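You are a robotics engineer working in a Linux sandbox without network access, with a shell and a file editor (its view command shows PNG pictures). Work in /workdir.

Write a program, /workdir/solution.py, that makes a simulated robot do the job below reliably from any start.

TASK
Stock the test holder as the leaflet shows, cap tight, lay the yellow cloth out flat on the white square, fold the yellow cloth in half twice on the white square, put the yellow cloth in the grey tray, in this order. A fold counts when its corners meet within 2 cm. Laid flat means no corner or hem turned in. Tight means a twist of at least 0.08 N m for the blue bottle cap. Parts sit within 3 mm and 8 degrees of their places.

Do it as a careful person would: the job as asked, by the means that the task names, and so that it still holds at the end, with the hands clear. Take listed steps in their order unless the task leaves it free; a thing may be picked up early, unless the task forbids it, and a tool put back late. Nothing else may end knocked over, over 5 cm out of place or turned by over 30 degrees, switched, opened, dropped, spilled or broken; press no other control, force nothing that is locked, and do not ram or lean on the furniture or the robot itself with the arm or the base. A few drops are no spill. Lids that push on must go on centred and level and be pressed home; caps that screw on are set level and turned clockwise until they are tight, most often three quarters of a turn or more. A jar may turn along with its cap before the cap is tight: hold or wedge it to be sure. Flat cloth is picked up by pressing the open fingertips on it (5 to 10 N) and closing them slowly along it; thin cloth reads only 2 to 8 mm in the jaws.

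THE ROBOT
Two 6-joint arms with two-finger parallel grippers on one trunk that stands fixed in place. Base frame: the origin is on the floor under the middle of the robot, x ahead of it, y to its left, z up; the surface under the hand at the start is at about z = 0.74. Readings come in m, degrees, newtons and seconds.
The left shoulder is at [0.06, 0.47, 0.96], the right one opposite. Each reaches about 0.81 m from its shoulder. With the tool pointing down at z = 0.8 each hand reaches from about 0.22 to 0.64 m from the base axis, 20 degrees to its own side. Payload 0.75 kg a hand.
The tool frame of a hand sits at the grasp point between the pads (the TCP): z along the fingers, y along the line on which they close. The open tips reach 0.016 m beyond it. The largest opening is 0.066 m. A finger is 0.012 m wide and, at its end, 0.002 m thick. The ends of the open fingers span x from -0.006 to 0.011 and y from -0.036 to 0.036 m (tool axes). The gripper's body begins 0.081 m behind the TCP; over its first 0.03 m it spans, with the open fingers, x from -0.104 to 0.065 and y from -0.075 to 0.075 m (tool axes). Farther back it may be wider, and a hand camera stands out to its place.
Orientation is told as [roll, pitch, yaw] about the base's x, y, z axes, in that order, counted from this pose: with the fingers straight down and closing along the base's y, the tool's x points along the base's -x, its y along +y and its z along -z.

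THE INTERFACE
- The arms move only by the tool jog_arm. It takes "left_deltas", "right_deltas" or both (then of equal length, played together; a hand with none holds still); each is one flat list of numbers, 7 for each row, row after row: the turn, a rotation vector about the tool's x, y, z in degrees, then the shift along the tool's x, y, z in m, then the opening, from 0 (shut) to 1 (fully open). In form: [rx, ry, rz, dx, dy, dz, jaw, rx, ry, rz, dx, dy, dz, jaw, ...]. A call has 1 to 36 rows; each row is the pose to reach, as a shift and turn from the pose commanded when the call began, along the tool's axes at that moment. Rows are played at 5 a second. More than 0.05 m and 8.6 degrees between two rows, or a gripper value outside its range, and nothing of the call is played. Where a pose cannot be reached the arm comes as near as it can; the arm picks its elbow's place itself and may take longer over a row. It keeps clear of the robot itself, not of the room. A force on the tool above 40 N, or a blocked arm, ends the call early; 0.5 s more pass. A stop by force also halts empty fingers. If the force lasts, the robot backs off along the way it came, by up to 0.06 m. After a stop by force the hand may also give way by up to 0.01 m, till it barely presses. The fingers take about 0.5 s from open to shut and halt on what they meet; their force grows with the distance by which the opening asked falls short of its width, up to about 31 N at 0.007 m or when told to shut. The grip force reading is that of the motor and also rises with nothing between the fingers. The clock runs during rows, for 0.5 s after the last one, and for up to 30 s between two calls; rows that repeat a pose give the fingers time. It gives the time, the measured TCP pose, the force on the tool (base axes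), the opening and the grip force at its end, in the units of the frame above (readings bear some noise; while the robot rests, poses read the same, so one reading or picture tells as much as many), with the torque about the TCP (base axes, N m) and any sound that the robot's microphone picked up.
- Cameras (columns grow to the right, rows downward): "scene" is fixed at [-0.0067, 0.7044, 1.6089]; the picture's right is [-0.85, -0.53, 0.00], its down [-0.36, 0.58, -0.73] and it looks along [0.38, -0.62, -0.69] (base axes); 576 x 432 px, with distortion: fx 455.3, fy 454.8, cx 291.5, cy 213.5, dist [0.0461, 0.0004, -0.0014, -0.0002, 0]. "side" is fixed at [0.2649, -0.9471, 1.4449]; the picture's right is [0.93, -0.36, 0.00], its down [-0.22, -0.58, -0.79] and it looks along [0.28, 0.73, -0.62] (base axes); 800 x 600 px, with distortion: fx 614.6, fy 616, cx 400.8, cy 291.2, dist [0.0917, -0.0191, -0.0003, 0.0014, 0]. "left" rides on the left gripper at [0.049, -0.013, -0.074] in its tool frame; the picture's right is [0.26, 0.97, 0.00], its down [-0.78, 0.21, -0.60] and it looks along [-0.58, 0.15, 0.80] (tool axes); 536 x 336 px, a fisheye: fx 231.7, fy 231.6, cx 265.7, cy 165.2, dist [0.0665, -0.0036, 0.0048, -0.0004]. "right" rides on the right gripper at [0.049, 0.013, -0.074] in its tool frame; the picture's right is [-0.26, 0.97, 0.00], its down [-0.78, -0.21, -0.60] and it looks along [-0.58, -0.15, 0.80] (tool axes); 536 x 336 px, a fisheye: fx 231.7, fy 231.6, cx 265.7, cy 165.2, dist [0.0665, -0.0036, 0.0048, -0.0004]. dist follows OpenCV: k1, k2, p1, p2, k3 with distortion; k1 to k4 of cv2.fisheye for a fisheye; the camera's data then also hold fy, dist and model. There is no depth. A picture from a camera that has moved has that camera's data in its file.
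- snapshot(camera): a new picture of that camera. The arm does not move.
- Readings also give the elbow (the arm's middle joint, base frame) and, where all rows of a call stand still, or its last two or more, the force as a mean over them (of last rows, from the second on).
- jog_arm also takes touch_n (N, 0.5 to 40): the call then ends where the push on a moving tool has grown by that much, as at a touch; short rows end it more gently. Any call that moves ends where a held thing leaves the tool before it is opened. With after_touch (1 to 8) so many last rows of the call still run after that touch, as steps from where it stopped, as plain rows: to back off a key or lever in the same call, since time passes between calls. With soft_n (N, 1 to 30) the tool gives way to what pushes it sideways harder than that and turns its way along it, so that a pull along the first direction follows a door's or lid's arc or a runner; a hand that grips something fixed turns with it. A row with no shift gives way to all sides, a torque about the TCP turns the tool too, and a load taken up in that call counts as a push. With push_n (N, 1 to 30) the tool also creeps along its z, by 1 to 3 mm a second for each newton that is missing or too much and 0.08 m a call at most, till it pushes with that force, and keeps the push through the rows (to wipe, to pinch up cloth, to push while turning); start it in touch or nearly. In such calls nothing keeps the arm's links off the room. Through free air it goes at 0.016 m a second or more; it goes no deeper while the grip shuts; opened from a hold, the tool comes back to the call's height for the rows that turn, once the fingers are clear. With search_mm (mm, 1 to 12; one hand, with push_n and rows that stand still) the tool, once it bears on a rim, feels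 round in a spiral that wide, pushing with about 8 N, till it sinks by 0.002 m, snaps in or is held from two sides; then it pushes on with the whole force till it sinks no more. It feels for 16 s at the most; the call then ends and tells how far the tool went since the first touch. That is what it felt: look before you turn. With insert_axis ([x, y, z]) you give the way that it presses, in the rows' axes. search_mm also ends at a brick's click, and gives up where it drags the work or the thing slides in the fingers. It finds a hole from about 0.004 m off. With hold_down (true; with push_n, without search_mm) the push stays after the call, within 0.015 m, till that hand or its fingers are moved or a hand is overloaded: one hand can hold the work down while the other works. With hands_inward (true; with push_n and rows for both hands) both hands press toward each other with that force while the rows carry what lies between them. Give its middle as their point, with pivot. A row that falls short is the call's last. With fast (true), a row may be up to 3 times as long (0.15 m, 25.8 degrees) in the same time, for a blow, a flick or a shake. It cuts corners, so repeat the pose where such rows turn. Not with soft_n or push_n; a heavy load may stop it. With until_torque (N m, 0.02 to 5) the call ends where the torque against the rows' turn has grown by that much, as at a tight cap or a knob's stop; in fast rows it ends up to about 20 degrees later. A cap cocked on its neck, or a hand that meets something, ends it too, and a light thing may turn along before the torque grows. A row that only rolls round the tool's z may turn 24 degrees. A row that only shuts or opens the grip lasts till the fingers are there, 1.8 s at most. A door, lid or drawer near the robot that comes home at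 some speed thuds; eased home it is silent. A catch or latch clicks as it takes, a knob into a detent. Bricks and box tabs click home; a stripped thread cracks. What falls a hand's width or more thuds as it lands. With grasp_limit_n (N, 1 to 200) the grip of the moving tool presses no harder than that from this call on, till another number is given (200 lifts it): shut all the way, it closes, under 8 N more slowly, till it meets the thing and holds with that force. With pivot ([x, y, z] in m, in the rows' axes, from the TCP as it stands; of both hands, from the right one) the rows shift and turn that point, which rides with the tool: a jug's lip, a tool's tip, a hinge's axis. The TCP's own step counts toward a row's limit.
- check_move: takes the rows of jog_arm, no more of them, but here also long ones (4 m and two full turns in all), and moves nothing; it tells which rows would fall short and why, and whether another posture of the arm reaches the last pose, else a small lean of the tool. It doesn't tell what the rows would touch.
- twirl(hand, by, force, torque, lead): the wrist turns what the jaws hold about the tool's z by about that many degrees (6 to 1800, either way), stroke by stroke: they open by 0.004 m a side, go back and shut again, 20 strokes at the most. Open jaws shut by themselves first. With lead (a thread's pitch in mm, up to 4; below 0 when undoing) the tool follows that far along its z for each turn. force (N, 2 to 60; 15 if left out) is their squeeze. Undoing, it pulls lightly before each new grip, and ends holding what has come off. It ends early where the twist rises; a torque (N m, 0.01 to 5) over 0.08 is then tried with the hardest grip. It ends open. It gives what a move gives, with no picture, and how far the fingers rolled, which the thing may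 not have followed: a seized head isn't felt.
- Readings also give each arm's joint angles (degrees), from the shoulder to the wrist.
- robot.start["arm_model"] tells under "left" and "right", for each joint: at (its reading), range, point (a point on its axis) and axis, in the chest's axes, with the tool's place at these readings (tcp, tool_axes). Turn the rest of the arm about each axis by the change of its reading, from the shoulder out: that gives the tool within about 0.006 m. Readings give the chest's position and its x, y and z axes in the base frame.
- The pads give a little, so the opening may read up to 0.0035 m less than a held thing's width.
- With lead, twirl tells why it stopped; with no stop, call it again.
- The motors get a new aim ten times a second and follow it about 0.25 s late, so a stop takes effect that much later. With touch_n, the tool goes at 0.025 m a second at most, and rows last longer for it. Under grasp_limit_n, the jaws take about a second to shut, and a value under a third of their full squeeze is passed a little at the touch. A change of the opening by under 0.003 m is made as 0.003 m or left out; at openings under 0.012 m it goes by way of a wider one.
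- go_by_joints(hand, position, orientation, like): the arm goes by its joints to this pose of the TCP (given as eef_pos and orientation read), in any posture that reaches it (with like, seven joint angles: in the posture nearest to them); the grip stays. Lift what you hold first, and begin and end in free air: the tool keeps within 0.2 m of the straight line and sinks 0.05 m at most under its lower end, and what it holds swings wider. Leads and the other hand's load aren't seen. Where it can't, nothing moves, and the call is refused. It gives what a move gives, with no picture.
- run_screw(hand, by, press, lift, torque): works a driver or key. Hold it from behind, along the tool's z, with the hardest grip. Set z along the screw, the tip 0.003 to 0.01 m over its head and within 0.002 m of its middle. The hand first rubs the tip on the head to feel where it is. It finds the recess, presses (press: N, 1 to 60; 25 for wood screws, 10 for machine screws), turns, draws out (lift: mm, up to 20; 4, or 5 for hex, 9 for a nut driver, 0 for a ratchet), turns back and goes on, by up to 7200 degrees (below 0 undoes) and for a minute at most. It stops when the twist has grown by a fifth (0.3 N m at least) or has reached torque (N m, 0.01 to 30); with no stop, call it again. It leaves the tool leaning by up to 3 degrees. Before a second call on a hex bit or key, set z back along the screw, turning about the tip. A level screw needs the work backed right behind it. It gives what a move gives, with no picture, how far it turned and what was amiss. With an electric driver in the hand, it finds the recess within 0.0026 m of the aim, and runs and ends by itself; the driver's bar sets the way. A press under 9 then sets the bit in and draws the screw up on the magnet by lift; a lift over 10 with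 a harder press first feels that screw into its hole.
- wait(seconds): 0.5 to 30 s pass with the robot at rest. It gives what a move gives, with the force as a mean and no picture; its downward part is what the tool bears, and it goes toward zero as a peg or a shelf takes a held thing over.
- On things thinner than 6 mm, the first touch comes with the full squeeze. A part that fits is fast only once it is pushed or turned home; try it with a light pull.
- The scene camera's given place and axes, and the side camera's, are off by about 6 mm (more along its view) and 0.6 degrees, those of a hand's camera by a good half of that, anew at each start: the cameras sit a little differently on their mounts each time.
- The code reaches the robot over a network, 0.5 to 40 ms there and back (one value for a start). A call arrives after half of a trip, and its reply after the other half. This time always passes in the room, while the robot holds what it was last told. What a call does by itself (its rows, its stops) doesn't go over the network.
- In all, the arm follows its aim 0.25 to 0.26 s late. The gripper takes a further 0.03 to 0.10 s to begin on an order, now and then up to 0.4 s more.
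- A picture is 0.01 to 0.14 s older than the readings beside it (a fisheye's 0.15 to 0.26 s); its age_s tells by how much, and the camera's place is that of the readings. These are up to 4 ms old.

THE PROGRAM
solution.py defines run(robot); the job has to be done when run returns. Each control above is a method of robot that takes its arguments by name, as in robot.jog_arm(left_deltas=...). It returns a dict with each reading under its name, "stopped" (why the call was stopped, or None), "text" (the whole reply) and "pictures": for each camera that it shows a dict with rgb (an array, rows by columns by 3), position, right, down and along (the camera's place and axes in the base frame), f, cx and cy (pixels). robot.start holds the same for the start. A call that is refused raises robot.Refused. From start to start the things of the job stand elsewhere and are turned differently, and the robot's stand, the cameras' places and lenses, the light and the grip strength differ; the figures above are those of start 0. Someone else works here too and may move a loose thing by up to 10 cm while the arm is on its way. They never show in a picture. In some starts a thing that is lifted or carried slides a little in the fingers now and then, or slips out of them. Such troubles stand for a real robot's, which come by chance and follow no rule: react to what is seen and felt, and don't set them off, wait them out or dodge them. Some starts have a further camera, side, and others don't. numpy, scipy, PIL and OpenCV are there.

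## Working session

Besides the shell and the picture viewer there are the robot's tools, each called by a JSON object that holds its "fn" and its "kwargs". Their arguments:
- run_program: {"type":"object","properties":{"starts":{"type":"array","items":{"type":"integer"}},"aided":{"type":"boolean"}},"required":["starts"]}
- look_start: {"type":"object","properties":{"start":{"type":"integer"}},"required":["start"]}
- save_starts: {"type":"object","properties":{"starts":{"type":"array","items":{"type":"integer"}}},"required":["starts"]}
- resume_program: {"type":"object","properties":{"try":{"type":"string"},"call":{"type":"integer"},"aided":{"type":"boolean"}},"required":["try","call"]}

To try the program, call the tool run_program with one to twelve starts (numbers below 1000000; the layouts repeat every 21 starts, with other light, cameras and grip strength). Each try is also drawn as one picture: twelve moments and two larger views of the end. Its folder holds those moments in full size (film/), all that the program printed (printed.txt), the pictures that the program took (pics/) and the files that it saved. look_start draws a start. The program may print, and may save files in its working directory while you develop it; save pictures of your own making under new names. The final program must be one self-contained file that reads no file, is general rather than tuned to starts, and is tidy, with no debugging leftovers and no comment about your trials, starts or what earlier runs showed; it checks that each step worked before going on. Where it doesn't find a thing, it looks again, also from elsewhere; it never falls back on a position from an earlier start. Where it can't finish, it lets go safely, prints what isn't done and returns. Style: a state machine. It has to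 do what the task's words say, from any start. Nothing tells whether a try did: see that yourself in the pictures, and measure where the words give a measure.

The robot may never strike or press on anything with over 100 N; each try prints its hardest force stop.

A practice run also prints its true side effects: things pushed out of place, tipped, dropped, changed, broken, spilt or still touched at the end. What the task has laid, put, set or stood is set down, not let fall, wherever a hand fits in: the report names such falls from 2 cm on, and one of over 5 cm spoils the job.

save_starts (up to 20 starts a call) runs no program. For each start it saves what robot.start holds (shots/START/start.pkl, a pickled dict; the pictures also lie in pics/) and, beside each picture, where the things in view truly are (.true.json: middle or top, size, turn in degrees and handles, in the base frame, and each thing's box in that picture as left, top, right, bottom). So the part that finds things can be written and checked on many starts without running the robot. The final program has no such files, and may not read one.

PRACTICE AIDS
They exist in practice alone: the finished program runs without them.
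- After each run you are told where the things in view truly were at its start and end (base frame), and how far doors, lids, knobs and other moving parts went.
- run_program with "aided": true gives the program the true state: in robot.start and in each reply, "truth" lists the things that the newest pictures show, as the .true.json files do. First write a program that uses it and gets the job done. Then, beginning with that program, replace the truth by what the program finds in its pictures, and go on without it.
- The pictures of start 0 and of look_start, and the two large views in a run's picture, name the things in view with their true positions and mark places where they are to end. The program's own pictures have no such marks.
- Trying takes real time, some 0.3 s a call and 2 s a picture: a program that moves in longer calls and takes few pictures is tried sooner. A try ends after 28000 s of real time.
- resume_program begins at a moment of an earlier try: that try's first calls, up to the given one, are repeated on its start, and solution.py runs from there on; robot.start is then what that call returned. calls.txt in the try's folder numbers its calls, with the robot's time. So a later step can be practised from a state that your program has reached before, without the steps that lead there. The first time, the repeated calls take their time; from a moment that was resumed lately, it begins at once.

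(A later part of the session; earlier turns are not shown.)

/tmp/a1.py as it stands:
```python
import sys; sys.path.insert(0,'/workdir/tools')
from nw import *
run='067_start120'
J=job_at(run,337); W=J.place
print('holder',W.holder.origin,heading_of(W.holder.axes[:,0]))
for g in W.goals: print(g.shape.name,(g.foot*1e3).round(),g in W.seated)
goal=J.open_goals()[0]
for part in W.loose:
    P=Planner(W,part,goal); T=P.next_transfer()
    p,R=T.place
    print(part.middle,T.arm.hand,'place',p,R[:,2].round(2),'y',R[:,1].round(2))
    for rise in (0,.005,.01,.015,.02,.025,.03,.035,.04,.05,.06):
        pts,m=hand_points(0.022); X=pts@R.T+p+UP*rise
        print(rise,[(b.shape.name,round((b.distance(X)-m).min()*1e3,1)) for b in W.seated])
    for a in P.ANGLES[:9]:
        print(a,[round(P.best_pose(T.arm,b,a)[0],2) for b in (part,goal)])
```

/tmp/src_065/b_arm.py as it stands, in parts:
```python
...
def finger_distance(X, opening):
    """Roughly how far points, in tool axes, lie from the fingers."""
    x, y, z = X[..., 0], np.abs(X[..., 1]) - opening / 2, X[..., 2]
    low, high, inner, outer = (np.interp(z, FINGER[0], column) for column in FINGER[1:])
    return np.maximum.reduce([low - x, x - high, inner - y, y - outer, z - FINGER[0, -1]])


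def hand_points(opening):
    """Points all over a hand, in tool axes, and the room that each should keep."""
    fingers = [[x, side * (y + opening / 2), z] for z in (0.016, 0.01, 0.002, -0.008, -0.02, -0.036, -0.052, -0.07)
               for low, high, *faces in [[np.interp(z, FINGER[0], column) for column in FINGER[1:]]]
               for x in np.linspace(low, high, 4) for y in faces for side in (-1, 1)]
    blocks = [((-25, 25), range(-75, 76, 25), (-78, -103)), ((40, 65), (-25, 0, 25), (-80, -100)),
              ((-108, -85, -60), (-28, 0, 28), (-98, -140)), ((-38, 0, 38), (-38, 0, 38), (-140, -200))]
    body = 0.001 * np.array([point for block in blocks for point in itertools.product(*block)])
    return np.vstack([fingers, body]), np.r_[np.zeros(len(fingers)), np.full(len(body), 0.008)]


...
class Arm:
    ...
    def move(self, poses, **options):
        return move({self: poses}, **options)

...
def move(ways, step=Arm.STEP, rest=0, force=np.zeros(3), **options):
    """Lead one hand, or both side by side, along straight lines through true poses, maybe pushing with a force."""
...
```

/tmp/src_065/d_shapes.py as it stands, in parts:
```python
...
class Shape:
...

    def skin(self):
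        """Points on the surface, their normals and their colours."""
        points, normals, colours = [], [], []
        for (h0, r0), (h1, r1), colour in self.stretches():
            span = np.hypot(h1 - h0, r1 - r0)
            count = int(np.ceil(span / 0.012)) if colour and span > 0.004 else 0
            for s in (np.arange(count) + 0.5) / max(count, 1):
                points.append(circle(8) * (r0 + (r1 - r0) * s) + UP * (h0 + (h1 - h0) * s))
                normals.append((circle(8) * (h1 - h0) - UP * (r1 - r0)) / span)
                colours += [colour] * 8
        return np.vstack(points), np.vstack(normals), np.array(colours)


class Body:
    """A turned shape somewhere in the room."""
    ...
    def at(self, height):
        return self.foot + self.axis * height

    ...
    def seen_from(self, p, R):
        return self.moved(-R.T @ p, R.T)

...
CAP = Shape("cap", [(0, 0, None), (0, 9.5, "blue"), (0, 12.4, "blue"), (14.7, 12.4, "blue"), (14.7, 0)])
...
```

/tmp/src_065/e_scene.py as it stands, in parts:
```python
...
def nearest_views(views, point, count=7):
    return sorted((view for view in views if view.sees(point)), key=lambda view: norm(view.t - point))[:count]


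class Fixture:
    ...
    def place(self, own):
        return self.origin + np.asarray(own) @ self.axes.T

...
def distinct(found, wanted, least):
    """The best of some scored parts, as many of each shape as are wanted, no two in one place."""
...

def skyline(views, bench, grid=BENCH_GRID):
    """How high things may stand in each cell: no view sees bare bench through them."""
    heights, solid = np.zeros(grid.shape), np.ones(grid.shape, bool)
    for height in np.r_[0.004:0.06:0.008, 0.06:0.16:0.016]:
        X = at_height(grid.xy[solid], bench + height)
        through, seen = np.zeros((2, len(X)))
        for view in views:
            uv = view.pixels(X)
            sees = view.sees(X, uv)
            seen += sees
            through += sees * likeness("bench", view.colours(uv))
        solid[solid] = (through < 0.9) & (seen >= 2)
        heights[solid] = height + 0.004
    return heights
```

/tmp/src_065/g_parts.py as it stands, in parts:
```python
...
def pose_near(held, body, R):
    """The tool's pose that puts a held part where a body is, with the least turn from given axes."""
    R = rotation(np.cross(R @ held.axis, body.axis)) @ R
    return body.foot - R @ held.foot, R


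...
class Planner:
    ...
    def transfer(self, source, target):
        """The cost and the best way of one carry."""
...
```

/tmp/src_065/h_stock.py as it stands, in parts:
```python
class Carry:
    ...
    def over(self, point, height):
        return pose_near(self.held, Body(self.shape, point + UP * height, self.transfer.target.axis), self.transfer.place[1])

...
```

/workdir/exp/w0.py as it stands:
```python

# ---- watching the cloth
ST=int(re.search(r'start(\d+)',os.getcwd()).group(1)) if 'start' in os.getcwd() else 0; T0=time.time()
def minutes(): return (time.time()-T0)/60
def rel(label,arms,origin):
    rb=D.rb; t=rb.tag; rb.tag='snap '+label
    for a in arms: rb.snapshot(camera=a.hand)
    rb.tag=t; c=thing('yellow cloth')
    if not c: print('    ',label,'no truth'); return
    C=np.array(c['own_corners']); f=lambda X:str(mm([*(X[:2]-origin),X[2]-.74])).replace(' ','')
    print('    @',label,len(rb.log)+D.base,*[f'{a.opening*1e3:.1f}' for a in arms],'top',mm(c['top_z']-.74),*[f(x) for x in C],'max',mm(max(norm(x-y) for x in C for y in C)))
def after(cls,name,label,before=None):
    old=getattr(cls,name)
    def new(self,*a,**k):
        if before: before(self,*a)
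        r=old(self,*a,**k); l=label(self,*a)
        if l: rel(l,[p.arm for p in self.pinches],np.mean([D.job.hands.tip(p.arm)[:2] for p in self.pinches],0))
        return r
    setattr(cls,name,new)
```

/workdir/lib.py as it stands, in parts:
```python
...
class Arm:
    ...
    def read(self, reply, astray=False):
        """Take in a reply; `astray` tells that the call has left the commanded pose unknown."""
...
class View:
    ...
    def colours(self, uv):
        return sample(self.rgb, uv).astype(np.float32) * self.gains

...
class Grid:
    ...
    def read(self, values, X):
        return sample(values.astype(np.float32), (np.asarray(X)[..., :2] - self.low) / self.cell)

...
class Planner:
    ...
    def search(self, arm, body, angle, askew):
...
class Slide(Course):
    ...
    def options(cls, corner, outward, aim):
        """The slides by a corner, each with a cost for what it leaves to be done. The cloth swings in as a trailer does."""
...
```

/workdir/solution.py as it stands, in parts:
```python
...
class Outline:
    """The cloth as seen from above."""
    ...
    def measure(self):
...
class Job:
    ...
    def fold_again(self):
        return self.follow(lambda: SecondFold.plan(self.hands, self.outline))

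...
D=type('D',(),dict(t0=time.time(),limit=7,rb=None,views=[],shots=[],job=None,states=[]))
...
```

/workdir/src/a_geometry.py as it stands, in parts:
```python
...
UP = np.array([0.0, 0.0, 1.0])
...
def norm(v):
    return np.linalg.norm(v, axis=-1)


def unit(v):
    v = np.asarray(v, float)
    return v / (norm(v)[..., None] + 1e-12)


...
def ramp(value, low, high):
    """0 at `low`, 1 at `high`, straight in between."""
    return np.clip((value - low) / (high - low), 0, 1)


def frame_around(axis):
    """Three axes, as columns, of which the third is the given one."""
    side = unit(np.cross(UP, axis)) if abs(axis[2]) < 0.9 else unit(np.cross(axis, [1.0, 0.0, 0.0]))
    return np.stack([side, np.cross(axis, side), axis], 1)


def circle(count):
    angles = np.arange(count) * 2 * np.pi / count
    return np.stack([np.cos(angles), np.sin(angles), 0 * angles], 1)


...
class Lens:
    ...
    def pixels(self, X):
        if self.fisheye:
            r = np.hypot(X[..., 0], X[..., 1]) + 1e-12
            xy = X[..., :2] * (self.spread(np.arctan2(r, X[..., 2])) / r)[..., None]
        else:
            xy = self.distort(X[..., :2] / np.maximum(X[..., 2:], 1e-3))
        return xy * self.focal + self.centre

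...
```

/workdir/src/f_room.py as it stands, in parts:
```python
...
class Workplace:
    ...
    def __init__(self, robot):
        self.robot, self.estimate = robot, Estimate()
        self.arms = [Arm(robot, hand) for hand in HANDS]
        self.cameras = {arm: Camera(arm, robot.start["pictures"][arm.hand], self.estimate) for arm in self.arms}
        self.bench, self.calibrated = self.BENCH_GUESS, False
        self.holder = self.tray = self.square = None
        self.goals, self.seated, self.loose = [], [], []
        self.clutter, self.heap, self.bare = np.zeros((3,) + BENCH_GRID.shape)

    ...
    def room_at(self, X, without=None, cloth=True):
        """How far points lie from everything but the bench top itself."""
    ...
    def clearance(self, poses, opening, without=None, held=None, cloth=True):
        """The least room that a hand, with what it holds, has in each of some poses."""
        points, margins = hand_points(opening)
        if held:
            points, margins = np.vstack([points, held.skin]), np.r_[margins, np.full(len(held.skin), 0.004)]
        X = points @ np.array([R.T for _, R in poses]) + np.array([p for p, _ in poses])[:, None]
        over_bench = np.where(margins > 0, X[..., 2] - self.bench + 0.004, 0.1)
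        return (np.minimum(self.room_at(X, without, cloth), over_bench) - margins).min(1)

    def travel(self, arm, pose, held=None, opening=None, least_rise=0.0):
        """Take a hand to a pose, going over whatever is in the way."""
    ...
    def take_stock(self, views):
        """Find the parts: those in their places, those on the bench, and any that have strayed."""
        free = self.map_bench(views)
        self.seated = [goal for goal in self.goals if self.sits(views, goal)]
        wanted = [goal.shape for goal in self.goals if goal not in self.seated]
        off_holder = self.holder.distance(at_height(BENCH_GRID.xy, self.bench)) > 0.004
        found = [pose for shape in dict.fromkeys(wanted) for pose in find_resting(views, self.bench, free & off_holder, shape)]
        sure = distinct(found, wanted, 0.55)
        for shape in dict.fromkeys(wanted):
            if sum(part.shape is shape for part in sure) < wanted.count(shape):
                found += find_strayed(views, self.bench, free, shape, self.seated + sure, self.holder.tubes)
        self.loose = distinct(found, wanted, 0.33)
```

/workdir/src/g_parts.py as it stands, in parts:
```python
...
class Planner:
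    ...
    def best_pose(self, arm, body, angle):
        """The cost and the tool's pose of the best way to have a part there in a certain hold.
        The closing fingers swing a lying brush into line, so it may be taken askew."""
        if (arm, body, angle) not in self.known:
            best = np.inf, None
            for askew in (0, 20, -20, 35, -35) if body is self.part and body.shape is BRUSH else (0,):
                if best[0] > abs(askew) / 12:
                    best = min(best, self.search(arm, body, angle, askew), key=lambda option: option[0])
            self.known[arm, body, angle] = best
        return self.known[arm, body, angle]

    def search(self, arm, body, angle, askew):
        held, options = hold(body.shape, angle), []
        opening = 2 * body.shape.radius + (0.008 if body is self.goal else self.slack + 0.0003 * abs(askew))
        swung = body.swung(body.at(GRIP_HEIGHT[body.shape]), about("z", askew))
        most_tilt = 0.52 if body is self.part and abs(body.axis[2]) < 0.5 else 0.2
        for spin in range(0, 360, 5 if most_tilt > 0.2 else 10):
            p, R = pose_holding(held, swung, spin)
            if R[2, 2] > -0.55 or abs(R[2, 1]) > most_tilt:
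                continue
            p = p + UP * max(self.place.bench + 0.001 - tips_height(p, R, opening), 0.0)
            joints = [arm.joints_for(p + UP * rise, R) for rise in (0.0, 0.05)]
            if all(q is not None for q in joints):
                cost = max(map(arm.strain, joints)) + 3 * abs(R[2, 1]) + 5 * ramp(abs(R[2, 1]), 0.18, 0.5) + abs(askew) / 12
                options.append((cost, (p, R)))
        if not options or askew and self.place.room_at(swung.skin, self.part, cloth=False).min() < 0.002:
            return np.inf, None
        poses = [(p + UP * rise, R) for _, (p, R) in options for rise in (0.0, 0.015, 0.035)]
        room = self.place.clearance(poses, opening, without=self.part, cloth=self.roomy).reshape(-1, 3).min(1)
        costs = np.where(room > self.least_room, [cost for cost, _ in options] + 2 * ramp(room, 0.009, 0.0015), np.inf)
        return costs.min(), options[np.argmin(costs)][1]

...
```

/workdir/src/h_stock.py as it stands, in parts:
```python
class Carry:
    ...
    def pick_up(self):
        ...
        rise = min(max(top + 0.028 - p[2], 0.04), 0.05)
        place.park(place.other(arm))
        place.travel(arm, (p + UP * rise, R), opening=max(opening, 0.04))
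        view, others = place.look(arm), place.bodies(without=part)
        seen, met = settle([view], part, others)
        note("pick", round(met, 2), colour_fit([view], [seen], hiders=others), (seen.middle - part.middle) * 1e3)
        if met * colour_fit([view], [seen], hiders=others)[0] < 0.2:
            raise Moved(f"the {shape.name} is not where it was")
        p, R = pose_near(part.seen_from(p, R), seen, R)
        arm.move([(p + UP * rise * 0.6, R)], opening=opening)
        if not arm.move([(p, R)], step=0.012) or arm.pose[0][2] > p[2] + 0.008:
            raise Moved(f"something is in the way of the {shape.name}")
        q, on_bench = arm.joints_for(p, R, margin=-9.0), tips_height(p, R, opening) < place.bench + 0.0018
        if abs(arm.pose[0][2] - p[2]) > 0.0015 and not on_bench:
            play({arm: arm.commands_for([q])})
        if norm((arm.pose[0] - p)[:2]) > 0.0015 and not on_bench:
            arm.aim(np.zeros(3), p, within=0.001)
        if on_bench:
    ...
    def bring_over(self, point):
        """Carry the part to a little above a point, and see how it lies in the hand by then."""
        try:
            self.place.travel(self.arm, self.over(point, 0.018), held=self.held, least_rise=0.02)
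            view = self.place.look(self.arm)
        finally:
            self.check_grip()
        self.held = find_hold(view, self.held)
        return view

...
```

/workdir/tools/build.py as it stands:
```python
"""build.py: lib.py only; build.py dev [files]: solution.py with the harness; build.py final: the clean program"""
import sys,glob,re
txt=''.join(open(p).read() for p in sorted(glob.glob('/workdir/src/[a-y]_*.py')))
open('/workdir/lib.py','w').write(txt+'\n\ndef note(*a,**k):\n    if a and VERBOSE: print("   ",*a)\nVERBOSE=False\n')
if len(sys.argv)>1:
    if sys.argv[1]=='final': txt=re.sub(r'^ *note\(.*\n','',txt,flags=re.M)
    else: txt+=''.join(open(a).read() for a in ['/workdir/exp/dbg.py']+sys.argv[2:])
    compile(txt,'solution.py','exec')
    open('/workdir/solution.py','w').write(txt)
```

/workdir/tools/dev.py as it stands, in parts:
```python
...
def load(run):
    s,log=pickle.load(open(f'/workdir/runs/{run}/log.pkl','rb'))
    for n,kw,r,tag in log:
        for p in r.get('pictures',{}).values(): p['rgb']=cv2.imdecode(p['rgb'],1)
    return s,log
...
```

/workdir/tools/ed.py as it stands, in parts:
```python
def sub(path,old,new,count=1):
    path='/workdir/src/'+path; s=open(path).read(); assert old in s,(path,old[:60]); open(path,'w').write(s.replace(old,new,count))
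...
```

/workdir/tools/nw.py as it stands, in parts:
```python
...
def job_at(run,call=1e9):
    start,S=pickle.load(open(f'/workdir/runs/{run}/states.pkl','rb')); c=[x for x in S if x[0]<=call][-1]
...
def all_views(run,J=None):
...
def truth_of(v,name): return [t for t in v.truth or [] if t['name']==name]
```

```bash
cd /workdir; cp -r src /tmp/src_072; cat > /tmp/e5.py <<'EOF'
import sys; sys.path.insert(0,'/workdir/tools')
from ed import *
sub('b_arm.py','''def hand_points(opening):''','''def hand_distance(X, opening):
    """Roughly how far points, in tool axes, lie from the fingers and the block that bears them."""
    x, y, z = np.moveaxis(X, -1, 0)
    return np.minimum(finger_distance(X, opening), np.maximum.reduce([np.abs(x + 0.02) - 0.088, np.abs(y) - 0.078, z + 0.076]))


def hand_points(opening):''')
sub('d_shapes.py','''    def skin(self):
        """Points on the surface, their''','''    @functools.lru_cache(None)
    def skin(self):
        """Points on the surface, their''')
sub('f_room.py','''        X = points @ np.array([R.T for _, R in poses]) + np.array([p for p, _ in poses])[:, None]
        over_bench = np.where(margins > 0, X[..., 2] - self.bench + 0.004, 0.1)
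        return (np.minimum(self.room_at(X, without, cloth), over_bench) - margins).min(1)
''','''        places, axes = (np.array(column) for column in zip(*poses))
        X = points @ axes.swapaxes(1, 2) + places[:, None]
        over_bench = np.where(margins > 0, X[..., 2] - self.bench + 0.004, 0.1)
        room = (np.minimum(self.room_at(X, without, cloth), over_bench) - margins).min(1)
        for part in self.loose + self.seated:
            if part is not without and norm(places - part.middle).min() < 0.18:
                room = np.minimum(room, hand_distance((part.skin - places[:, None]) @ axes, opening).min(1))
        return room
''')
sub('f_room.py','''        self.goals, self.seated, self.loose = [], [], []
''','''        self.goals, self.seated, self.loose, self.tried_poses = [], [], [], []
''')
sub('f_room.py','''        self.loose = distinct(found, wanted, 0.33)
''','''        self.loose = [right_way_round(views, part) if part.shape is CAP else part for part in distinct(found, wanted, 0.33)]
''')
sub('e_scene.py','''def skyline(views''','''def right_way_round(views, cap):
    """The cap, turned end for end unless the pictures show its dark hollow at its foot."""
    evidence, ring = 0.0, circle(12) @ frame_around(cap.axis).T
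    for view in nearest_views(views, cap.middle):
        facing = unit(view.t - cap.middle) @ cap.axis
        end = cap.at(CAP.length if facing > 0 else 0.0)
        rim, middle = (np.median(view.colours(view.pixels(end + ring * radius))[:, 2]) + 8 for radius in (0.0105, 0.004))
        evidence += np.sign(facing) * ramp(abs(facing), 0.25, 0.6) * np.tanh(4 * (0.15 - np.log(rim / middle)))
    return cap if evidence >= 0 else Body(CAP, cap.at(CAP.length), -cap.axis)


def skyline(views''')
sub('g_parts.py','''                options.append((cost, (p, R)))
        if not options''','''                cost += sum(norm(p - before) < 0.02 and np.trace(R @ axes.T) > 2.7 for before, axes in self.place.tried_poses)
                options.append((cost, (p, R)))
        if not options''')
sub('g_parts.py','''        The closing fingers swing a lying brush into line, so it may be taken askew."""''','''        The closing fingers swing a lying brush into line, so it may be taken askew. A pose that was tried before costs more."""''')
sub('h_stock.py','''        p, R = pose_near(part.seen_from(p, R), seen, R)
        arm.move([(p + UP * rise * 0.6, R)]''','''        place.tried_poses.append((p, R))
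        p, R = pose_near(part.seen_from(p, R), seen, R)
        arm.move([(p + UP * rise * 0.6, R)]''')
sub('h_stock.py','''        try:
            self.place.travel(self.arm, self.over(point, 0.018)''','''        self.place.tried_poses.append(self.transfer.place)
        try:
            self.place.travel(self.arm, self.over(point, 0.018)''')
EOF
python3 /tmp/e5.py && python3 tools/build.py && python3 /tmp/a1.py | grep -v "np.float64(.*bottle\|^0\.\|^0 \[(" ; cat > /tmp/a7.py <<'EOF'
import sys,glob; sys.path.insert(0,'/workdir/tools')
from nw import *
run='067_start119'
J,V,log=all_views(run,job_at(run,160))
for call in (59,160,360):
    J2=job_at(run,call); cap=[b for b in J2.place.loose if b.shape is CAP][0]
    S=[x[0] for x in pickle.load(open(f'/workdir/runs/{run}/states.pkl','rb'))[1] if x[0]<=call][-1]
    vs=[v for v in V if S-70<=v.k<=S and v.tag=='survey']
    print(call,S,cap.axis,right_way_round(vs,cap).axis,truth_of(nearest_views(vs,cap.middle)[0],'blue bottle cap')[0]['tilt'])
EOF
python3 /tmp/a7.py
```

```text
holder [ 0.52 -0.24  0.74] 0.4327962594374181
bottle [ 528. -193.  747.] True
cap [ 528. -193.  809.] True
loupe [ 534. -241.  747.] True
brush [ 497. -241.  747.] True
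cell [ 505. -275.  747.] True
cell [ 537. -291.  747.] False
cell [ 506. -309.  747.] False
[ 0.64 -0.06  0.76] right place [ 0.5  -0.11  0.79] [ 0.54 -0.45 -0.71] y [0.64 0.77 0.  ]
0 [inf, np.float64(0.0)]
15 [inf, np.float64(0.0)]
-15 [inf, np.float64(0.04)]
30 [inf, np.float64(0.03)]
-30 [inf, np.float64(0.16)]
45 [np.float64(0.26), inf]
-45 [np.float64(0.24), np.float64(2.13)]
55 [np.float64(2.1), inf]
-55 [np.float64(0.4), inf]
[0.49 0.05 0.76] right place [ 0.54 -0.3   0.79] [-0.38  0.32 -0.87] y [0.64 0.77 0.  ]
0 [inf, np.float64(0.0)]
15 [inf, np.float64(0.0)]
-15 [inf, np.float64(0.04)]
30 [np.float64(0.21), np.float64(0.03)]
-30 [np.float64(0.0), np.float64(0.16)]
45 [np.float64(0.21), inf]
-45 [np.float64(0.16), np.float64(2.13)]
55 [np.float64(2.02), inf]
-55 [np.float64(0.27), inf]
59 59 [0. 0. 1.] [0. 0. 1.] 0
160 160 [ 0.  0. -1.] [-0. -0.  1.] 0
360 358 [0. 0. 1.] [-0. -0. -1.] 180
```

```bash
cd /workdir; cat exp/x3.py; cat exp/w2.py; sed -n 700,929p src/i_cloth.py
```

```text
def outline_of(job):
    f=f'/tmp/outline_{ST}_{D.base}.pkl'
    O=Outline.__new__(Outline); O.mask=pickle.load(open(f,'rb')); O.whole=True; O.measure(); return O
def EXP(job):
    job.outline=O=outline_of(job); job.place.heap[:]=0; job.folds=1
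    EdgePinch.BITE=-0.0012
    try: job.fold_again(); return None
    except Moved as e: print(e)
    EdgePinch.BITE=0.001
    return job.fold_again()
def _stop(self): print('STOP',minutes()); return None
_stop.__name__='stow'; Job.stow=Job.spread=_stop
D.limit=12
Stow.ALL_LAYERS=0.001
def _follow(self,st,width,step,rest=0):
    arms=[p.arm for p in self.pinches]; O=np.zeros(2)
    if st is self.rise:
        Course.follow(self,st[:1],width,step); rel('low',arms,self.here); Course.follow(self,st[1:],width,step,rest); rel('hang',arms,st[-1][0])
    else: Course.follow(self,st,width,step,rest); rel('down' if st is self.fall else 'back',arms,st[-1][0])
FirstFold.follow=SecondFold.follow=_follow
def tagged(cls,name):
    old=getattr(cls,name)
    def new(self,*a):
        t=D.rb.tag; D.rb.tag='snap edge'; r=old(self,*a); D.rb.tag=t; return r
    setattr(cls,name,new)
tagged(Pinch,'move_to_edge'); tagged(EdgePinch,'move_to_edge')
def _sf(self,st,w,step):
    for part in (st[:1],st[1:8],st[8:11],st[11:13],st[13:]): Course.follow(self,part,w,step); rel('carry',[self.pinches[0].arm],part[-1][0])
Stow.follow=_sf
def _stop(self): print('SPREAD'); return None
_stop.__name__='spread'; Job.spread=_stop
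def _check(self): print('STOWED',minutes()); return None
_check.__name__='check_holder'; Job.check_holder=_check
def _choose(self): return self.inspect_cloth
_choose.__name__='choose_part'; Job.choose_part=_choose; Job.stocked=property(lambda s:bool(s.place.goals))
            return None
        gains = np.zeros(4)
        if norm(outline.centre - self.aim) < 0.035 and not outline.lies_flat(self.leniency):
            self.straightenings += 1
            gains = outline.slack() / 0.004 - [3 * any(norm(corner - xy) < 0.05 for xy in self.tried[:1]) for corner in outline.corners]
        with contextlib.suppress(NoWay):
            return Slide.by_corner(self.hands, outline, self.aim, gains)

    def pull(self, outline):
        if self.just_laid and outline.share > 0.72 and abs(outline.axis_near(0)) < 20:
            with contextlib.suppress(NoWay):
                return Slide.by_far_hem(self.hands, outline, self.aim)

    def lay(self, outline):
        """The likeliest way to lay the cloth out by one of its hems; toward the robot is better than away from it."""
        best = np.inf, None
        for cost, *tips in outline.hems(self.tried)[:5] if norm(outline.centre - self.home) < 0.13 or outline.share > 0.6 else ():
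            if cost > min(best[0] - 1, 7):
                break
            with contextlib.suppress(Failed):
                lay = Lay.plan(self.hands, outline, tips, self.home)
                best = min(best, (cost + 0.4 * lay.cost + 1.8 * lay.away * ramp(outline.share, 0.4, 0.7), lay), key=lambda option: option[0])
        return best[1]

    def fetch(self, outline):
        """A way to bring the cloth home: it is lifted off the tray, or drawn over the bench."""
        middle = self.home if norm(outline.centre - self.home) > 0.05 else self.home + [0.0, 0.08]
        if np.abs(self.hands.place.tray.own(self.hands.point(outline.centre))[:2]).max() < Tray.HALF + 0.03:
            return Lift.plan(self.hands, outline, middle)
        return Tow.plan(self.hands, outline, middle, self.tried)

    def step(self, outline):
        """Do the next step. Gives where the cloth should then be."""
        course = self.pull(outline) or self.slide(outline) or self.lay(outline) or self.fetch(outline)
        note(course=course)
        self.slides += 1
        if not isinstance(course, Slide):
            self.slides = self.straightenings = 0
        self.just_laid = isinstance(course, Lay) and not course.away
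        self.tried += [pinch.spot for pinch in course.pinches]
        course.run()
        self.tried = [self.hands.tip(pinch.arm)[:2] for pinch in course.pinches]
        return course.middle


class FirstFold(Course):
    """Lifts the cloth along its middle, so that its halves hang together, turns it in the air and lays it down
    toward the right, where the fold can then be reached."""

    HANG = CLOTH_SIDE / 2 - Hands.OPENING / 2
    INSET, SPREAD, SHIFT = 0.0045, 0.004, -0.003

    def __init__(self, hands, pinches, turn, edge, spare):
        super().__init__(hands, pinches, turn)
        self.way = flat(-90)
        self.end, self.middle = edge - self.way * hands.OPENING / 2, edge - self.way * CLOTH_SIDE / 4
        start, shares = self.end - self.way * (self.HANG + spare), np.linspace(0, 1, 2 + int(abs(turn) / 20))
        self.rise = [(self.here, 0.03, 0.0)] + [(self.here + (start - self.here) * share, self.HANG + 0.045, share) for share in shares]
        self.fall = [(start + self.way * 0.005, self.HANG + 0.025, 1.0), (self.end - self.way * 0.02, 0.024, 1.0), (self.end, 0.01, 1.0)]
        self.leave = [(self.end + self.way * ahead, height, 1.0) for ahead, height in ((0.01, 0.01), (0.024, 0.01), (0.024, 0.06))]
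        self.rate(self.rise + self.fall + self.leave)

    def is_level(self, pinch, height, share):
        """A hand that draws the cloth toward its shoulder may lean that way."""
        return height < 0.035 and (share == 0 or self.way @ flat(pinch.arm.heading_to(self.end)) > -0.6)

    @classmethod
    def plan(cls, hands, outline):
        (x, y), along, choices = hands.place.square.origin[:2], outline.axis_near(0), []
        for arm, side, flips, least_lean in zip(hands.place.arms, (along + 90, along - 90), ((180, 0), (180,)), (-40, 32)):
            spot = outline.midway(outline.centre + flat(side) * (outline.reach(outline.centre, side) - 0.025), along) + flat(along) * cls.SHIFT
            spot = spot + flat(side) * (outline.reach(spot, side) - 0.008)
            choices.append([Pinch(hands, arm, spot, side + change + flip, -flat(side), least_lean) for change in (0, 8, -8, 16, -16) for flip in flips])
            for pinch in choices[-1]:
                pinch.cost += abs(wrap(2 * (pinch.heading - side))) / 24
        pairs = sorted(itertools.product(*choices), key=lambda pair: pair[0].cost + pair[1].cost)[:4]
        ideal = np.clip(0.03, y - Square.HALF + 0.008, y)
        return cls.best((cls(hands, pair, -90 - along, np.array([min(x - 0.005, 0.465), ideal - over]), spare)
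                         for over, spare in ((0.0, 0.06), (-0.012, 0.06), (-0.022, 0.06), (0.0, 0.04), (0.01, 0.04), (0.01, 0.025), (0.02, 0.025), (0.03, 0.02))
                         for pair in pairs), "fold the cloth", 1)

    def run(self):
        hands, poses = self.hands, {pinch.arm: pinch.pose for pinch in self.pinches}
        hands.hover(poses, hands.OPENING)
        hands.shift(poses, UP * 0.025)
        for pinch in self.pinches:
            pinch.move_to_edge(self.INSET)
        hands.grasp(self.pinches, retry=False)
        width = norm(self.pinches[0].spot - self.pinches[1].spot) + self.SPREAD
        self.follow(self.rise, width, 0.02, rest=3)
        self.follow(self.fall, width, 0.018)
        hands.lead(self.ways(self.leave[:1], width)[0], opening=0.02)
        hands.lead(self.ways(self.leave[1:], width)[0], step=0.012)


class SecondFold(Course):
    """Takes the near end of the strip by its corners and brings it over to the far end. Where that is out of
    reach, the near end is first lifted straight up, which draws the far end nearer."""

    INSETS, SPREAD, AHEAD, RELEASE, TWO_LAYERS = (0.01, 0.02), 0.002, 0.022, 0.012, 0.00135

    def __init__(self, hands, pinches, along, length, draw, leaning):
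        super().__init__(hands, pinches, 0.0)
        self.way, self.leaning = flat(along), leaning
        near = self.here - self.way * EdgePinch.INSIDE
        far, height = near + self.way * (length - draw), 0.03 + 1.3 * draw
        self.middle = far - self.way * CLOTH_SIDE / 4
        self.rise = [(self.here, 0.02, 0.0), (near + self.way * (0.01 if draw else 0.04), height, 0.0),
                     (far - self.way * 0.15, max(0.085, 0.8 * height), 0.0), (far - self.way * 0.1, 0.085, 1.0)]
        self.land_at(far + self.way * 0.1 * draw)
        self.rate(self.rise + self.fall + self.leave)
        self.land_at(far)

    def is_level(self, pinch, height, share):
        return not (share and self.leaning and pinch is self.pinches[1])

    def land_at(self, hem):
        self.hem, end = hem, hem - self.way * self.AHEAD
        self.fall = [(end - self.way * 0.018, 0.036, 1.0), (end, self.RELEASE, 1.0)]
        self.leave = [(end + self.way * 0.012, self.RELEASE, 1.0), (end + self.way * 0.012, 0.06, 1.0)]

    @classmethod
    def plan(cls, hands, outline):
        along, choices = outline.axis_near(0), []
        for arm, side, inset, ways in zip(hands.place.arms, (along + 90, along - 90), cls.INSETS, (((90, -40), (-90, 16)), ((90, 32), (90, 37), (90, 42)))):
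            spot = outline.centre + flat(along + 180) * (outline.reach(outline.centre, along + 180) - 0.025)
            spot = spot + flat(side) * (outline.reach(spot, side) - inset)
            edge = spot + flat(along + 180) * outline.reach(spot, along + 180)
            choices.append([])
            for change, way in itertools.product((0, -7, 7), ways):
                choices[-1].append(EdgePinch(hands, arm, edge, along + change, *way))
                choices[-1][-1].cost += abs(change) / 7
        pairs = hands.pairs(itertools.product(*choices), 0.0)[:6]
        return cls.best((cls(hands, pair, along, outline.widths(along)[1], draw, leaning)
                         for draw, leaning in [(0.0, False)] + [(draw, True) for draw in np.arange(0.0, 0.125, 0.02)]
                         for pair in pairs), "fold the cloth again", 1)

    def holds_both_layers(self):
        """Whether the lifted end hangs straight down; a layer that has been missed trails behind it on the bench."""
        hands, arm, way = self.hands, self.pinches[0].arm, at_height(self.way, 0.0)
        view, behind = hands.place.look(arm), hands.tip(arm)[:2] - self.way * 0.06
        edges = [hands.edge(view, behind - np.cross(UP, way)[:2] * aside, way, 0.06) for aside in (0.05, 0.065, 0.08)]
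        note("trails", [edge and round(60 - edge * 1e3) for edge in edges])
        return np.median([0.06 if edge is None else edge for edge in edges]) > 0.022

    def find_far_corner(self, width):
        """Look where the open corner of the far end lies, and aim for it."""
        hands, way = self.hands, at_height(self.way, 0.0)
        left = np.cross(UP, way)
        view, corner = hands.place.look(self.pinches[0].arm), self.hem + left[:2] * (width / 2 + self.INSETS[0])
        short = hands.edge(view, corner - left[:2] * 0.025, -way, 0.03) or 0.0
        inside = hands.edge(view, corner - way[:2] * (short + 0.02), -left, 0.02) or 0.0
        note("far corner", corner * 1e3, short * 1e3, inside * 1e3)
        planned = self.hem
        for share in (1.0, 0.7, 0.4, 0.0):
            self.land_at(planned - (way[:2] * short + left[:2] * inside) * share)
            if self.ways(self.fall + self.leave, width)[0]:
                return

    def run(self):
        hands, poses = self.hands, {pinch.arm: pinch.pose for pinch in self.pinches}
        hands.hover(poses, self.pinches[0].span)
        hands.shift(poses, UP * 0.025)
        for pinch, inset, sense in zip(self.pinches, self.INSETS, (1, -1)):
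            pinch.move_to_edge(sense * np.cross(UP, pinch.inward), inset)
        self.pinches[0].feel_tilt()
        hands.scrape(self.pinches, (self.TWO_LAYERS, hands.THINNEST))
        width = norm(self.pinches[0].spot - self.pinches[1].spot) + self.SPREAD
        self.follow(self.rise[:-1], width, 0.016)
        whole = self.holds_both_layers()
        self.follow(self.rise[-1:], width, 0.016)
        self.find_far_corner(width)
        whole &= min(pinch.arm.opening for pinch in self.pinches) > hands.THINNEST
        self.follow(self.fall, width, 0.012)
        hands.lead(self.ways(self.leave[:1], width)[0], step=0.004, opening=0.028)
        hands.lead(self.ways(self.leave[1:], width)[0], step=0.015)
        if not whole:
            raise Spoiled("a corner was left behind")


class Stow(Course):
    """Draws the folded cloth into the tray by the corner where its layers are joined. It follows as a trailer
    does, and swings in from the robot's side, away from the holder, till it lies along the tray's diagonal."""

    INSET, TRAIL, LEAD, OPENING = 0.015, 0.11, 0.065, 0.02

    def __init__(self, hands, pinch, outward, heading):
        super().__init__(hands, [pinch], wrap(heading - outward))
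        self.middle = hands.place.tray.origin[:2]
        end, facing = self.middle + flat(heading - 10) * self.LEAD, outward
        run = norm(end - self.here)
        guides = [self.here, self.here + flat(outward + 15) * 0.28 * run, end - flat(heading + 20) * min(0.23, 0.6 * run), end]
        path = [sum(w * guide for w, guide in zip(((1 - t) ** 3, 3 * t * (1 - t) ** 2, 3 * t * t * (1 - t), t ** 3), guides))
                for t in np.linspace(0, 1, 15)]
        self.carry, self.trail = [(self.here, 0.02, 0.0)], [(self.here - flat(outward) * self.LEAD, outward)]
        for before, xy in zip(path, path[1:]):
            facing += wrap(heading_of(xy - before) - facing) * (1 - np.exp(-norm(xy - before) / self.TRAIL))
            height = 0.036 + 0.018 * ramp(norm(xy - end), 0.3, 0.22) * ramp(norm(xy - end), 0.03, 0.1)
            self.carry.append((xy, height, (facing - outward) / self.turn))
            self.trail.append((xy - flat(facing) * self.LEAD, facing))
        share = self.carry.pop()[2]
        self.carry.append((end, 0.02, share))
        self.leave = [(end, 0.02, share), (end, 0.07, share)]
        self.rate(self.carry + self.leave)

    def is_level(self, pinch, height, share):
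        return height < 0.01

    def facing_at(self, centre):
        """Which way the joined corner points if the cloth has been left behind with its middle at some place."""
        return min(self.trail, key=lambda stage: norm(stage[0] - centre))[1]

    @classmethod
    def plan(cls, hands, outline, earlier):
        arm, along = hands.place.arms[1], outline.axis_near(135 + (earlier.facing_at(outline.centre) if earlier else -120))
        heading = wrap(4 * heading_of(hands.place.tray.axes[:, 0])) / 4 - 45
        spot = outline.centre + flat(along + 180) * (outline.reach(outline.centre, along + 180) - FoldPinch.INSIDE)
        spot = spot + flat(along - 90) * (outline.reach(spot, along - 90) - cls.INSET)
        spot = spot + flat(along + 180) * (outline.reach(spot, along + 180) - FoldPinch.INSIDE)
        pinches = [FoldPinch(hands, arm, spot - flat(inward) * FoldPinch.INSIDE, inward, side)
                   for inward in along + np.array([0, -15, -30]) for side in (90, -90)]
        return cls.best((cls(hands, pinch, along - 135, heading) for pinch in pinches if pinch.pose), "reach the tray", 1)

    def run(self):
        hands, pinch = self.hands, self.pinches[0]
        hands.hover({pinch.arm: pinch.pose}, pinch.span)
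        hands.scrape(self.pinches, (hands.THINNEST,))
        self.follow(self.carry, 0.0, 0.016)
        hands.lead(self.ways(self.leave[:1], 0.0)[0], opening=self.OPENING, rest=3)
        hands.lead(self.ways(self.leave[1:], 0.0)[0], step=0.015)
```

```bash
cd /workdir; cat > exp/x3.py <<'EOF'
def outline_of(job):
    f=f'/tmp/outline_{ST}_{D.base}.pkl'
    O=Outline.__new__(Outline); O.mask=pickle.load(open(f,'rb')); O.whole=True; O.measure(); return O
def EXP(job):
    job.outline=O=outline_of(job); job.place.heap[:]=0; job.folds=1
    job.fold_again(); print('folds',job.folds,minutes()); rel('end',job.place.arms,np.zeros(2))
D.limit=6
EOF
python3 tools/build.py dev exp/w0.py exp/x3.py && python3 -m py_compile solution.py
```

```text
(no output)
```

{"fn": "resume_program", "kwargs": {"try": "055_start38", "call": 235, "aided": true}}

```text
start 38: the program ran to its end; ended at 436 s after 30 calls; force stops 0; side effects: none; picture: runs/073_start38/film.png
truly, at the start (base frame, m): cleaner bottle middle [0.572, -0.107, 0.776], turned 79.0 degrees; black loupe middle [0.518, -0.3, 0.755], turned -3.0 degrees; orange brush middle [0.579, -0.196, 0.745], turned -164.0 degrees; green test cell middle [0.571, -0.294, 0.765], turned 42.0 degrees; green test cell middle [0.657, -0.187, 0.765], turned -159.0 degrees; green test cell middle [0.662, -0.395, 0.765], turned -113.0 degrees; blue bottle cap middle [0.62, -0.387, 0.747], turned -159.0 degrees; yellow cloth middle [0.33, -0.18, 0.76], its own corners [[0.309, -0.111, 0.741], [0.261, -0.184, 0.741], [0.305, -0.255, 0.741], [0.412, -0.165, 0.74]], 26% lying open; white square top [0.435, 0.09, 0.74], turned -90.0 degrees; grey tray top [0.341, -0.456, 0.743], turned -91.0 degrees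; grey tray middle [0.341, -0.456, 0.751], turned -91.0 degrees; green safe speaker middle [0.347, -0.586, 0.756], turned -90.0 degrees; silver power switch middle [0.305, -0.586, 0.757], turned -90.0 degrees; green safe speaker middle [0.347, -0.622, 0.756], turned -90.0 degrees; silver power switch middle [0.305, -0.622, 0.757], turned -90.0 degrees; white parts board middle [0.325, -0.64, 0.747], turned -90.0 degrees
truly, at the end (base frame, m): cleaner bottle middle [0.572, -0.107, 0.776], turned 79.0 degrees; black loupe middle [0.518, -0.3, 0.755], turned -3.0 degrees; orange brush middle [0.579, -0.196, 0.745], turned -164.0 degrees; green test cell middle [0.571, -0.294, 0.765], turned 42.0 degrees; green test cell middle [0.657, -0.187, 0.765], turned -159.0 degrees; green test cell middle [0.662, -0.395, 0.765], turned -113.0 degrees; blue bottle cap middle [0.62, -0.387, 0.747], turned -159.0 degrees; yellow cloth middle [0.503, 0.115, 0.745], its own corners [[0.562, 0.174, 0.744], [0.577, 0.165, 0.741], [0.531, 0.143, 0.743], [0.558, 0.173, 0.742]], 26% lying open; white square top [0.435, 0.09, 0.74], turned -90.0 degrees; grey tray top [0.341, -0.456, 0.743], turned -91.0 degrees; blue t-shirt middle [0.505, 0.417, 0.757], its own corners (two of the hem, then the upper outer ends) [[0.349, 0.239, 0.767], [0.602, 0.361, 0.796], [0.644, 0.41, 0.799], [0.304, 0.541, 0.744]], the middle of its top edge [0.587, 0.537, 0.757], 30% lying open; leaflet middle [0.814, -0.296, 0.873], turned -88.0 degrees
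```

```bash
cd /workdir; cat runs/073_start38/out.txt | cut -c1-250
```

```text
RESUMED /workdir/runs/055_start38/states.pkl inspect_cloth
   SecondFold 3.8 [('l', [319, 175], 90), ('r', [321, 78], 90)] turn 0 way [1. 0.]
      edge [-2.  -2.  -1.5 -1.5]
      edge [0.5 0.5 0.5 0.5 0.5]
      edge [4.5 5.5 6.5 7.  7.5]
      edge [0.  0.  0.5 0.5 0.5]
      felt [0.35 1.63] 0.8
      shut [ 2.92  -5.573  1.448] [-3.475  2.857  6.274]
      scraped [('l', 0.0015), ('r', 0.0021)]
      edge [9.  7.5 6.  5.  3.5]
      edge [14.  12.5 11.5 10.5  8.5]
      edge [19.5 18.  16.5 15.  13.5]
      trails [54, 48, 43]
      edge [2.5 2.5 2.5 3.  3.5]
      edge [1.5 1.5 1.5 1.5 1.5]
      far corner [552.224 183.797] 2.50000000000003 1.5000000000000187
a corner was left behind
folds -1 2.673218055566152
    @ end 265 27.7 27.9 top 34 [562,174,4] [577,165,1] [531,143,3] [558,173,2] max 51
END 265 436.4
```

```bash
cd /workdir; for r in runs/06[3-7]_* ; do python3 - $r <<'EOF'
import sys,re
L=open(sys.argv[1]+'/out.txt').read().split('\n')
for i,l in enumerate(L):
    if "scraped [('l'" in l:
        t=[x for x in L[i:i+14] if x.strip().startswith('true')]
        m=re.search(r'dxy (\[.*?\])',t[0]) if t else None
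        print(sys.argv[1][5:],l.strip(),m and m[1])
EOF
done; sed -n 1,330p src/i_cloth.py | grep -n "def scrape" ; awk '/def scrape/,/^class /' src/i_cloth.py | head -60; awk '/^class EdgePinch/,/^class FoldPinch/' src/i_cloth.py
```

```text
063_start38 scraped [('l', 0.0017), ('r', 0.0015)] None
063_start38 scraped [('l', 0.0017), ('r', 0.0017)] None
063_start38 scraped [('l', 0.0017), ('r', 0.0025)] None
064_start38 scraped [('l', 0.0021), ('r', 0.0017)] [3, 9, 9, 10, 16, 17]
066_start105 scraped [('l', 0.0021), ('r', 0.0015)] [2, 8, 8, 8, 9, 9]
066_start107 scraped [('l', 0.0022), ('r', 0.0025)] [3, 7, 7, 9, 9, 9]
066_start108 scraped [('l', 0.0013), ('r', 0.002)] [7, 20, 27, 142, 148, 160]
066_start114 scraped [('l', 0.0022), ('r', 0.0025)] None
066_start116 scraped [('l', 0.0019), ('r', 0.0019)] [3, 4, 5, 6, 8, 10]
067_start121 scraped [('l', 0.0015), ('r', 0.0018)] [1, 10, 11, 131, 131, 132]
067_start122 scraped [('l', 0.0014), ('r', 0.0017)] [18, 21, 228, 242, 245, 259]
067_start123 scraped [('l', 0.0015), ('r', 0.0019)] [5, 7, 12, 100, 101, 102]
067_start124 scraped [('l', 0.0009), ('r', 0.002)] [3, 5, 251, 253, 255, 257]
067_start134 scraped [('l', 0.0018), ('r', 0.0018)] [7, 19, 20, 23, 26, 29]
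067_start134 scraped [('l', 0.0018), ('r', 0.0018)] [4, 5, 6, 144, 146, 149]
    def scrape(self, pinches, thinnest):
        """Take the cloth by its edge and lift it a little. The fingers lay it back if they feel less than expected."""
        of = {pinch.arm: pinch for pinch in pinches}
        self.close_on({arm: pinch.pose for arm, pinch in of.items()},
                      lambda arm, openings: [of[arm].push_at(opening, of[arm].DRAG * (opening < arm.opening)) for opening in openings])
        note("shut", *[(self.tip(arm) - self.point(pinch.spot)) * 1e3 for arm, pinch in of.items()])
        poses, inward = {arm: pinch.shut for arm, pinch in of.items()}, pinches[0].inward
        self.shift(poses, UP * 0.014, step=0.006, rest=2)
        note("scraped", [(arm.hand[0], arm.opening) for arm in of])
        if any(arm.opening < least for arm, least in zip(of, thinnest)):
            self.shift(poses, UP * 0.014 - inward * 0.012, step=0.006)
            self.shift(poses, UP * 0.014 - inward * 0.024, step=0.004, opening=0.028)
            self.shift(poses, UP * 0.06 - inward * 0.024, step=0.015)
            raise Moved("the fingers did not get hold of the cloth's edge")

    def take(self, pinches, retry):
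        self.hover({pinch.arm: pinch.pose for pinch in pinches}, self.OPENING)
        self.grasp(pinches, retry)

    def grasp(self, pinches, retry):
        """Pinch the cloth up with each hand; one that comes up empty may try again with a wider span."""
        poses = {pinch.arm: pinch.pose for pinch in pinches}
        self.nip(poses, self.OPENING)
        for pinch in pinches if retry else ():
            arm, (p, R) = pinch.arm, pinch.pose
            if arm.opening < self.THINNEST and arm.joints_for(p + pinch.inward * 0.01, R) is not None:
                arm.move([(p + UP * 0.03, R)])
                arm.grip(self.OPENING + 0.012)
                self.nip({arm: (p + pinch.inward * 0.01, R)}, self.OPENING + 0.012)
        if min(arm.opening for arm in poses) < self.THINNEST:
            self.open_out(poses)
            raise Moved("the fingers did not get hold of the cloth")

    def open_out(self, poses):
        """Open the fingertips lightly pressed down, which flattens what they pinched."""
        self.shift(poses, UP * -0.006, step=0.005)
        self.shift(poses, UP * -0.006, rest=6, opening=self.OPENING + 0.003)
        self.lead({arm: [(p + UP * height, R) for height in (0.015, 0.06)] for arm, (p, R) in poses.items()}, step=0.02)

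    def stretch(self):
        """Draw the hands apart until the cloth between them is taut. Gives their distance."""
        left, right = arms = self.place.arms
        poses, span = [arm.pose for arm in arms], self.tip(left) - self.tip(right)
        for more in np.arange(0.016, 0.33 - norm(span), 0.016):
            self.lead({arm: [(p + unit(span) * more * share, R)] for arm, (p, R), share in zip(arms, poses, (0.5, -0.5))})
            short = norm(span) + more - norm(self.tip(left) - self.tip(right))
            if short > 0.011 or min(left.opening, right.opening) < self.THINNEST:
                break
        note("stretch", round(norm(span), 3), round(norm(self.tip(left) - self.tip(right)), 3), left.opening, right.opening)
        return norm(self.tip(left) - self.tip(right))

    def look(self, centre, z=0.003):
        """The cloth's outline, seen from both sides if it can be."""
        place, views, stands = self.place, [], {}
        for arm in place.arms:
            side = np.sign(arm.chain.shoulder[1])
            way = np.array([centre[0] - 0.08, centre[1] + 0.19 * side, 0.0]) - at_height(arm.chain.shoulder, 0.0)
            if norm(way) < 0.66:
                stands[arm] = at_height(arm.chain.shoulder + unit(way) * np.clip(norm(way), 0.28, 0.52), place.bench + 0.28)
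            else:
class EdgePinch:
    """Takes all layers at an edge. One fingertip holds them down, while the other, a little lower, scrapes
    over the bench from outside and pushes them up into a ridge."""

    OUTSIDE, INSIDE, DROP, BITE, MOST_TILT, PUSH, DRAG = 0.005, 0.027, 0.0015, 0.0007, 14.0, 5.0, 4.5

    def __init__(self, hands, arm, edge, inward, side, least_lean=-40):
        self.hands, self.arm, self.least_lean = hands, arm, least_lean
        self.spot, self.inward, self.span = edge + flat(inward) * self.INSIDE, toward(inward), self.OUTSIDE + self.INSIDE
        self.heading, self.sense, self.correction = inward + side, -np.sign(side), 0.0
        self.cost, self.shut = hands.pose(arm, self.middle, self.heading, True, least_lean, self.tilt_at(0.0))
        if self.shut and (arm.joints_for(*self.pose, margin=1.0) is None
                          or hands.place.clearance([self.pose], self.span, cloth=False)[0] < 0.004):
            self.cost, self.shut = np.inf, None

    @property
    def middle(self):
        return self.hands.point(self.spot, self.DROP / 2)

    @property
    def pose(self):
        return self.shut and self.pose_at(self.span)

    def tilt_at(self, opening):
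        return self.sense * min(np.degrees(np.arctan2(self.DROP, opening + 0.002)), self.MOST_TILT)

    def pose_at(self, opening):
        (p, R), T = self.shut, rotation(toward(self.heading) * np.radians(self.tilt_at(opening) - self.tilt_at(0.0) + self.sense * self.correction))
        return self.middle + T @ (p - self.middle) - self.inward * opening / 2, T @ R

    def push_at(self, opening, drag):
        return self.arm.command_to_push(self.arm.joints_for(*self.pose_at(opening), margin=-9.0), self.inward * drag - UP * self.PUSH)

    def feel_tilt(self):
        """Feel at what heights the outer fingertip meets the bench and the inner one the cloth, and set the tilt
        so that the outer one is sure to bear."""
        arm, heights = self.arm, []
        self.hands.lead({arm: [(self.pose[0] + UP * height, self.pose[1]) for height in (0.014, 0.003)]}, step=0.008)
        for side in (1, -1):
            self.correction = 4.0 * side
            play({arm: [self.push_at(self.span, 0.0)] * 2})
            across = arm.pose[1][:, 1] * np.sign(arm.pose[1][:, 1] @ self.inward)
            heights.append((self.hands.tip(arm) - side * across * (self.span / 2 + 0.002))[2])
        self.correction = np.degrees((np.clip(heights[1] - heights[0], 0.0, 0.004) + self.BITE - self.DROP) / (self.span + 0.004))
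        note("felt", np.round((np.array(heights) - self.hands.place.bench) * 1e3, 2), round(self.correction, 1))

    def shift(self, vector):
        self.spot, self.shut = self.spot + vector[:2], (self.shut[0] + vector, self.shut[1])

    def move_to_edge(self, outward, inset):
        """Look from just above, and move the pinch to the edge, at some distance from the corner that lies in a direction."""
        view, hem = self.hands.place.look(self.arm), self.spot - self.inward[:2] * self.INSIDE
        side = self.hands.edge(view, hem + self.inward[:2] * 0.02 + outward[:2] * inset, -outward, 0.015)
        self.shift(-outward * (side or 0.0))
        self.shift(self.inward * (self.hands.edge(view, hem - outward[:2] * (0.004 + (side or 0.0)), self.inward, 0.015) or 0.0))


class FoldPinch(EdgePinch):
```

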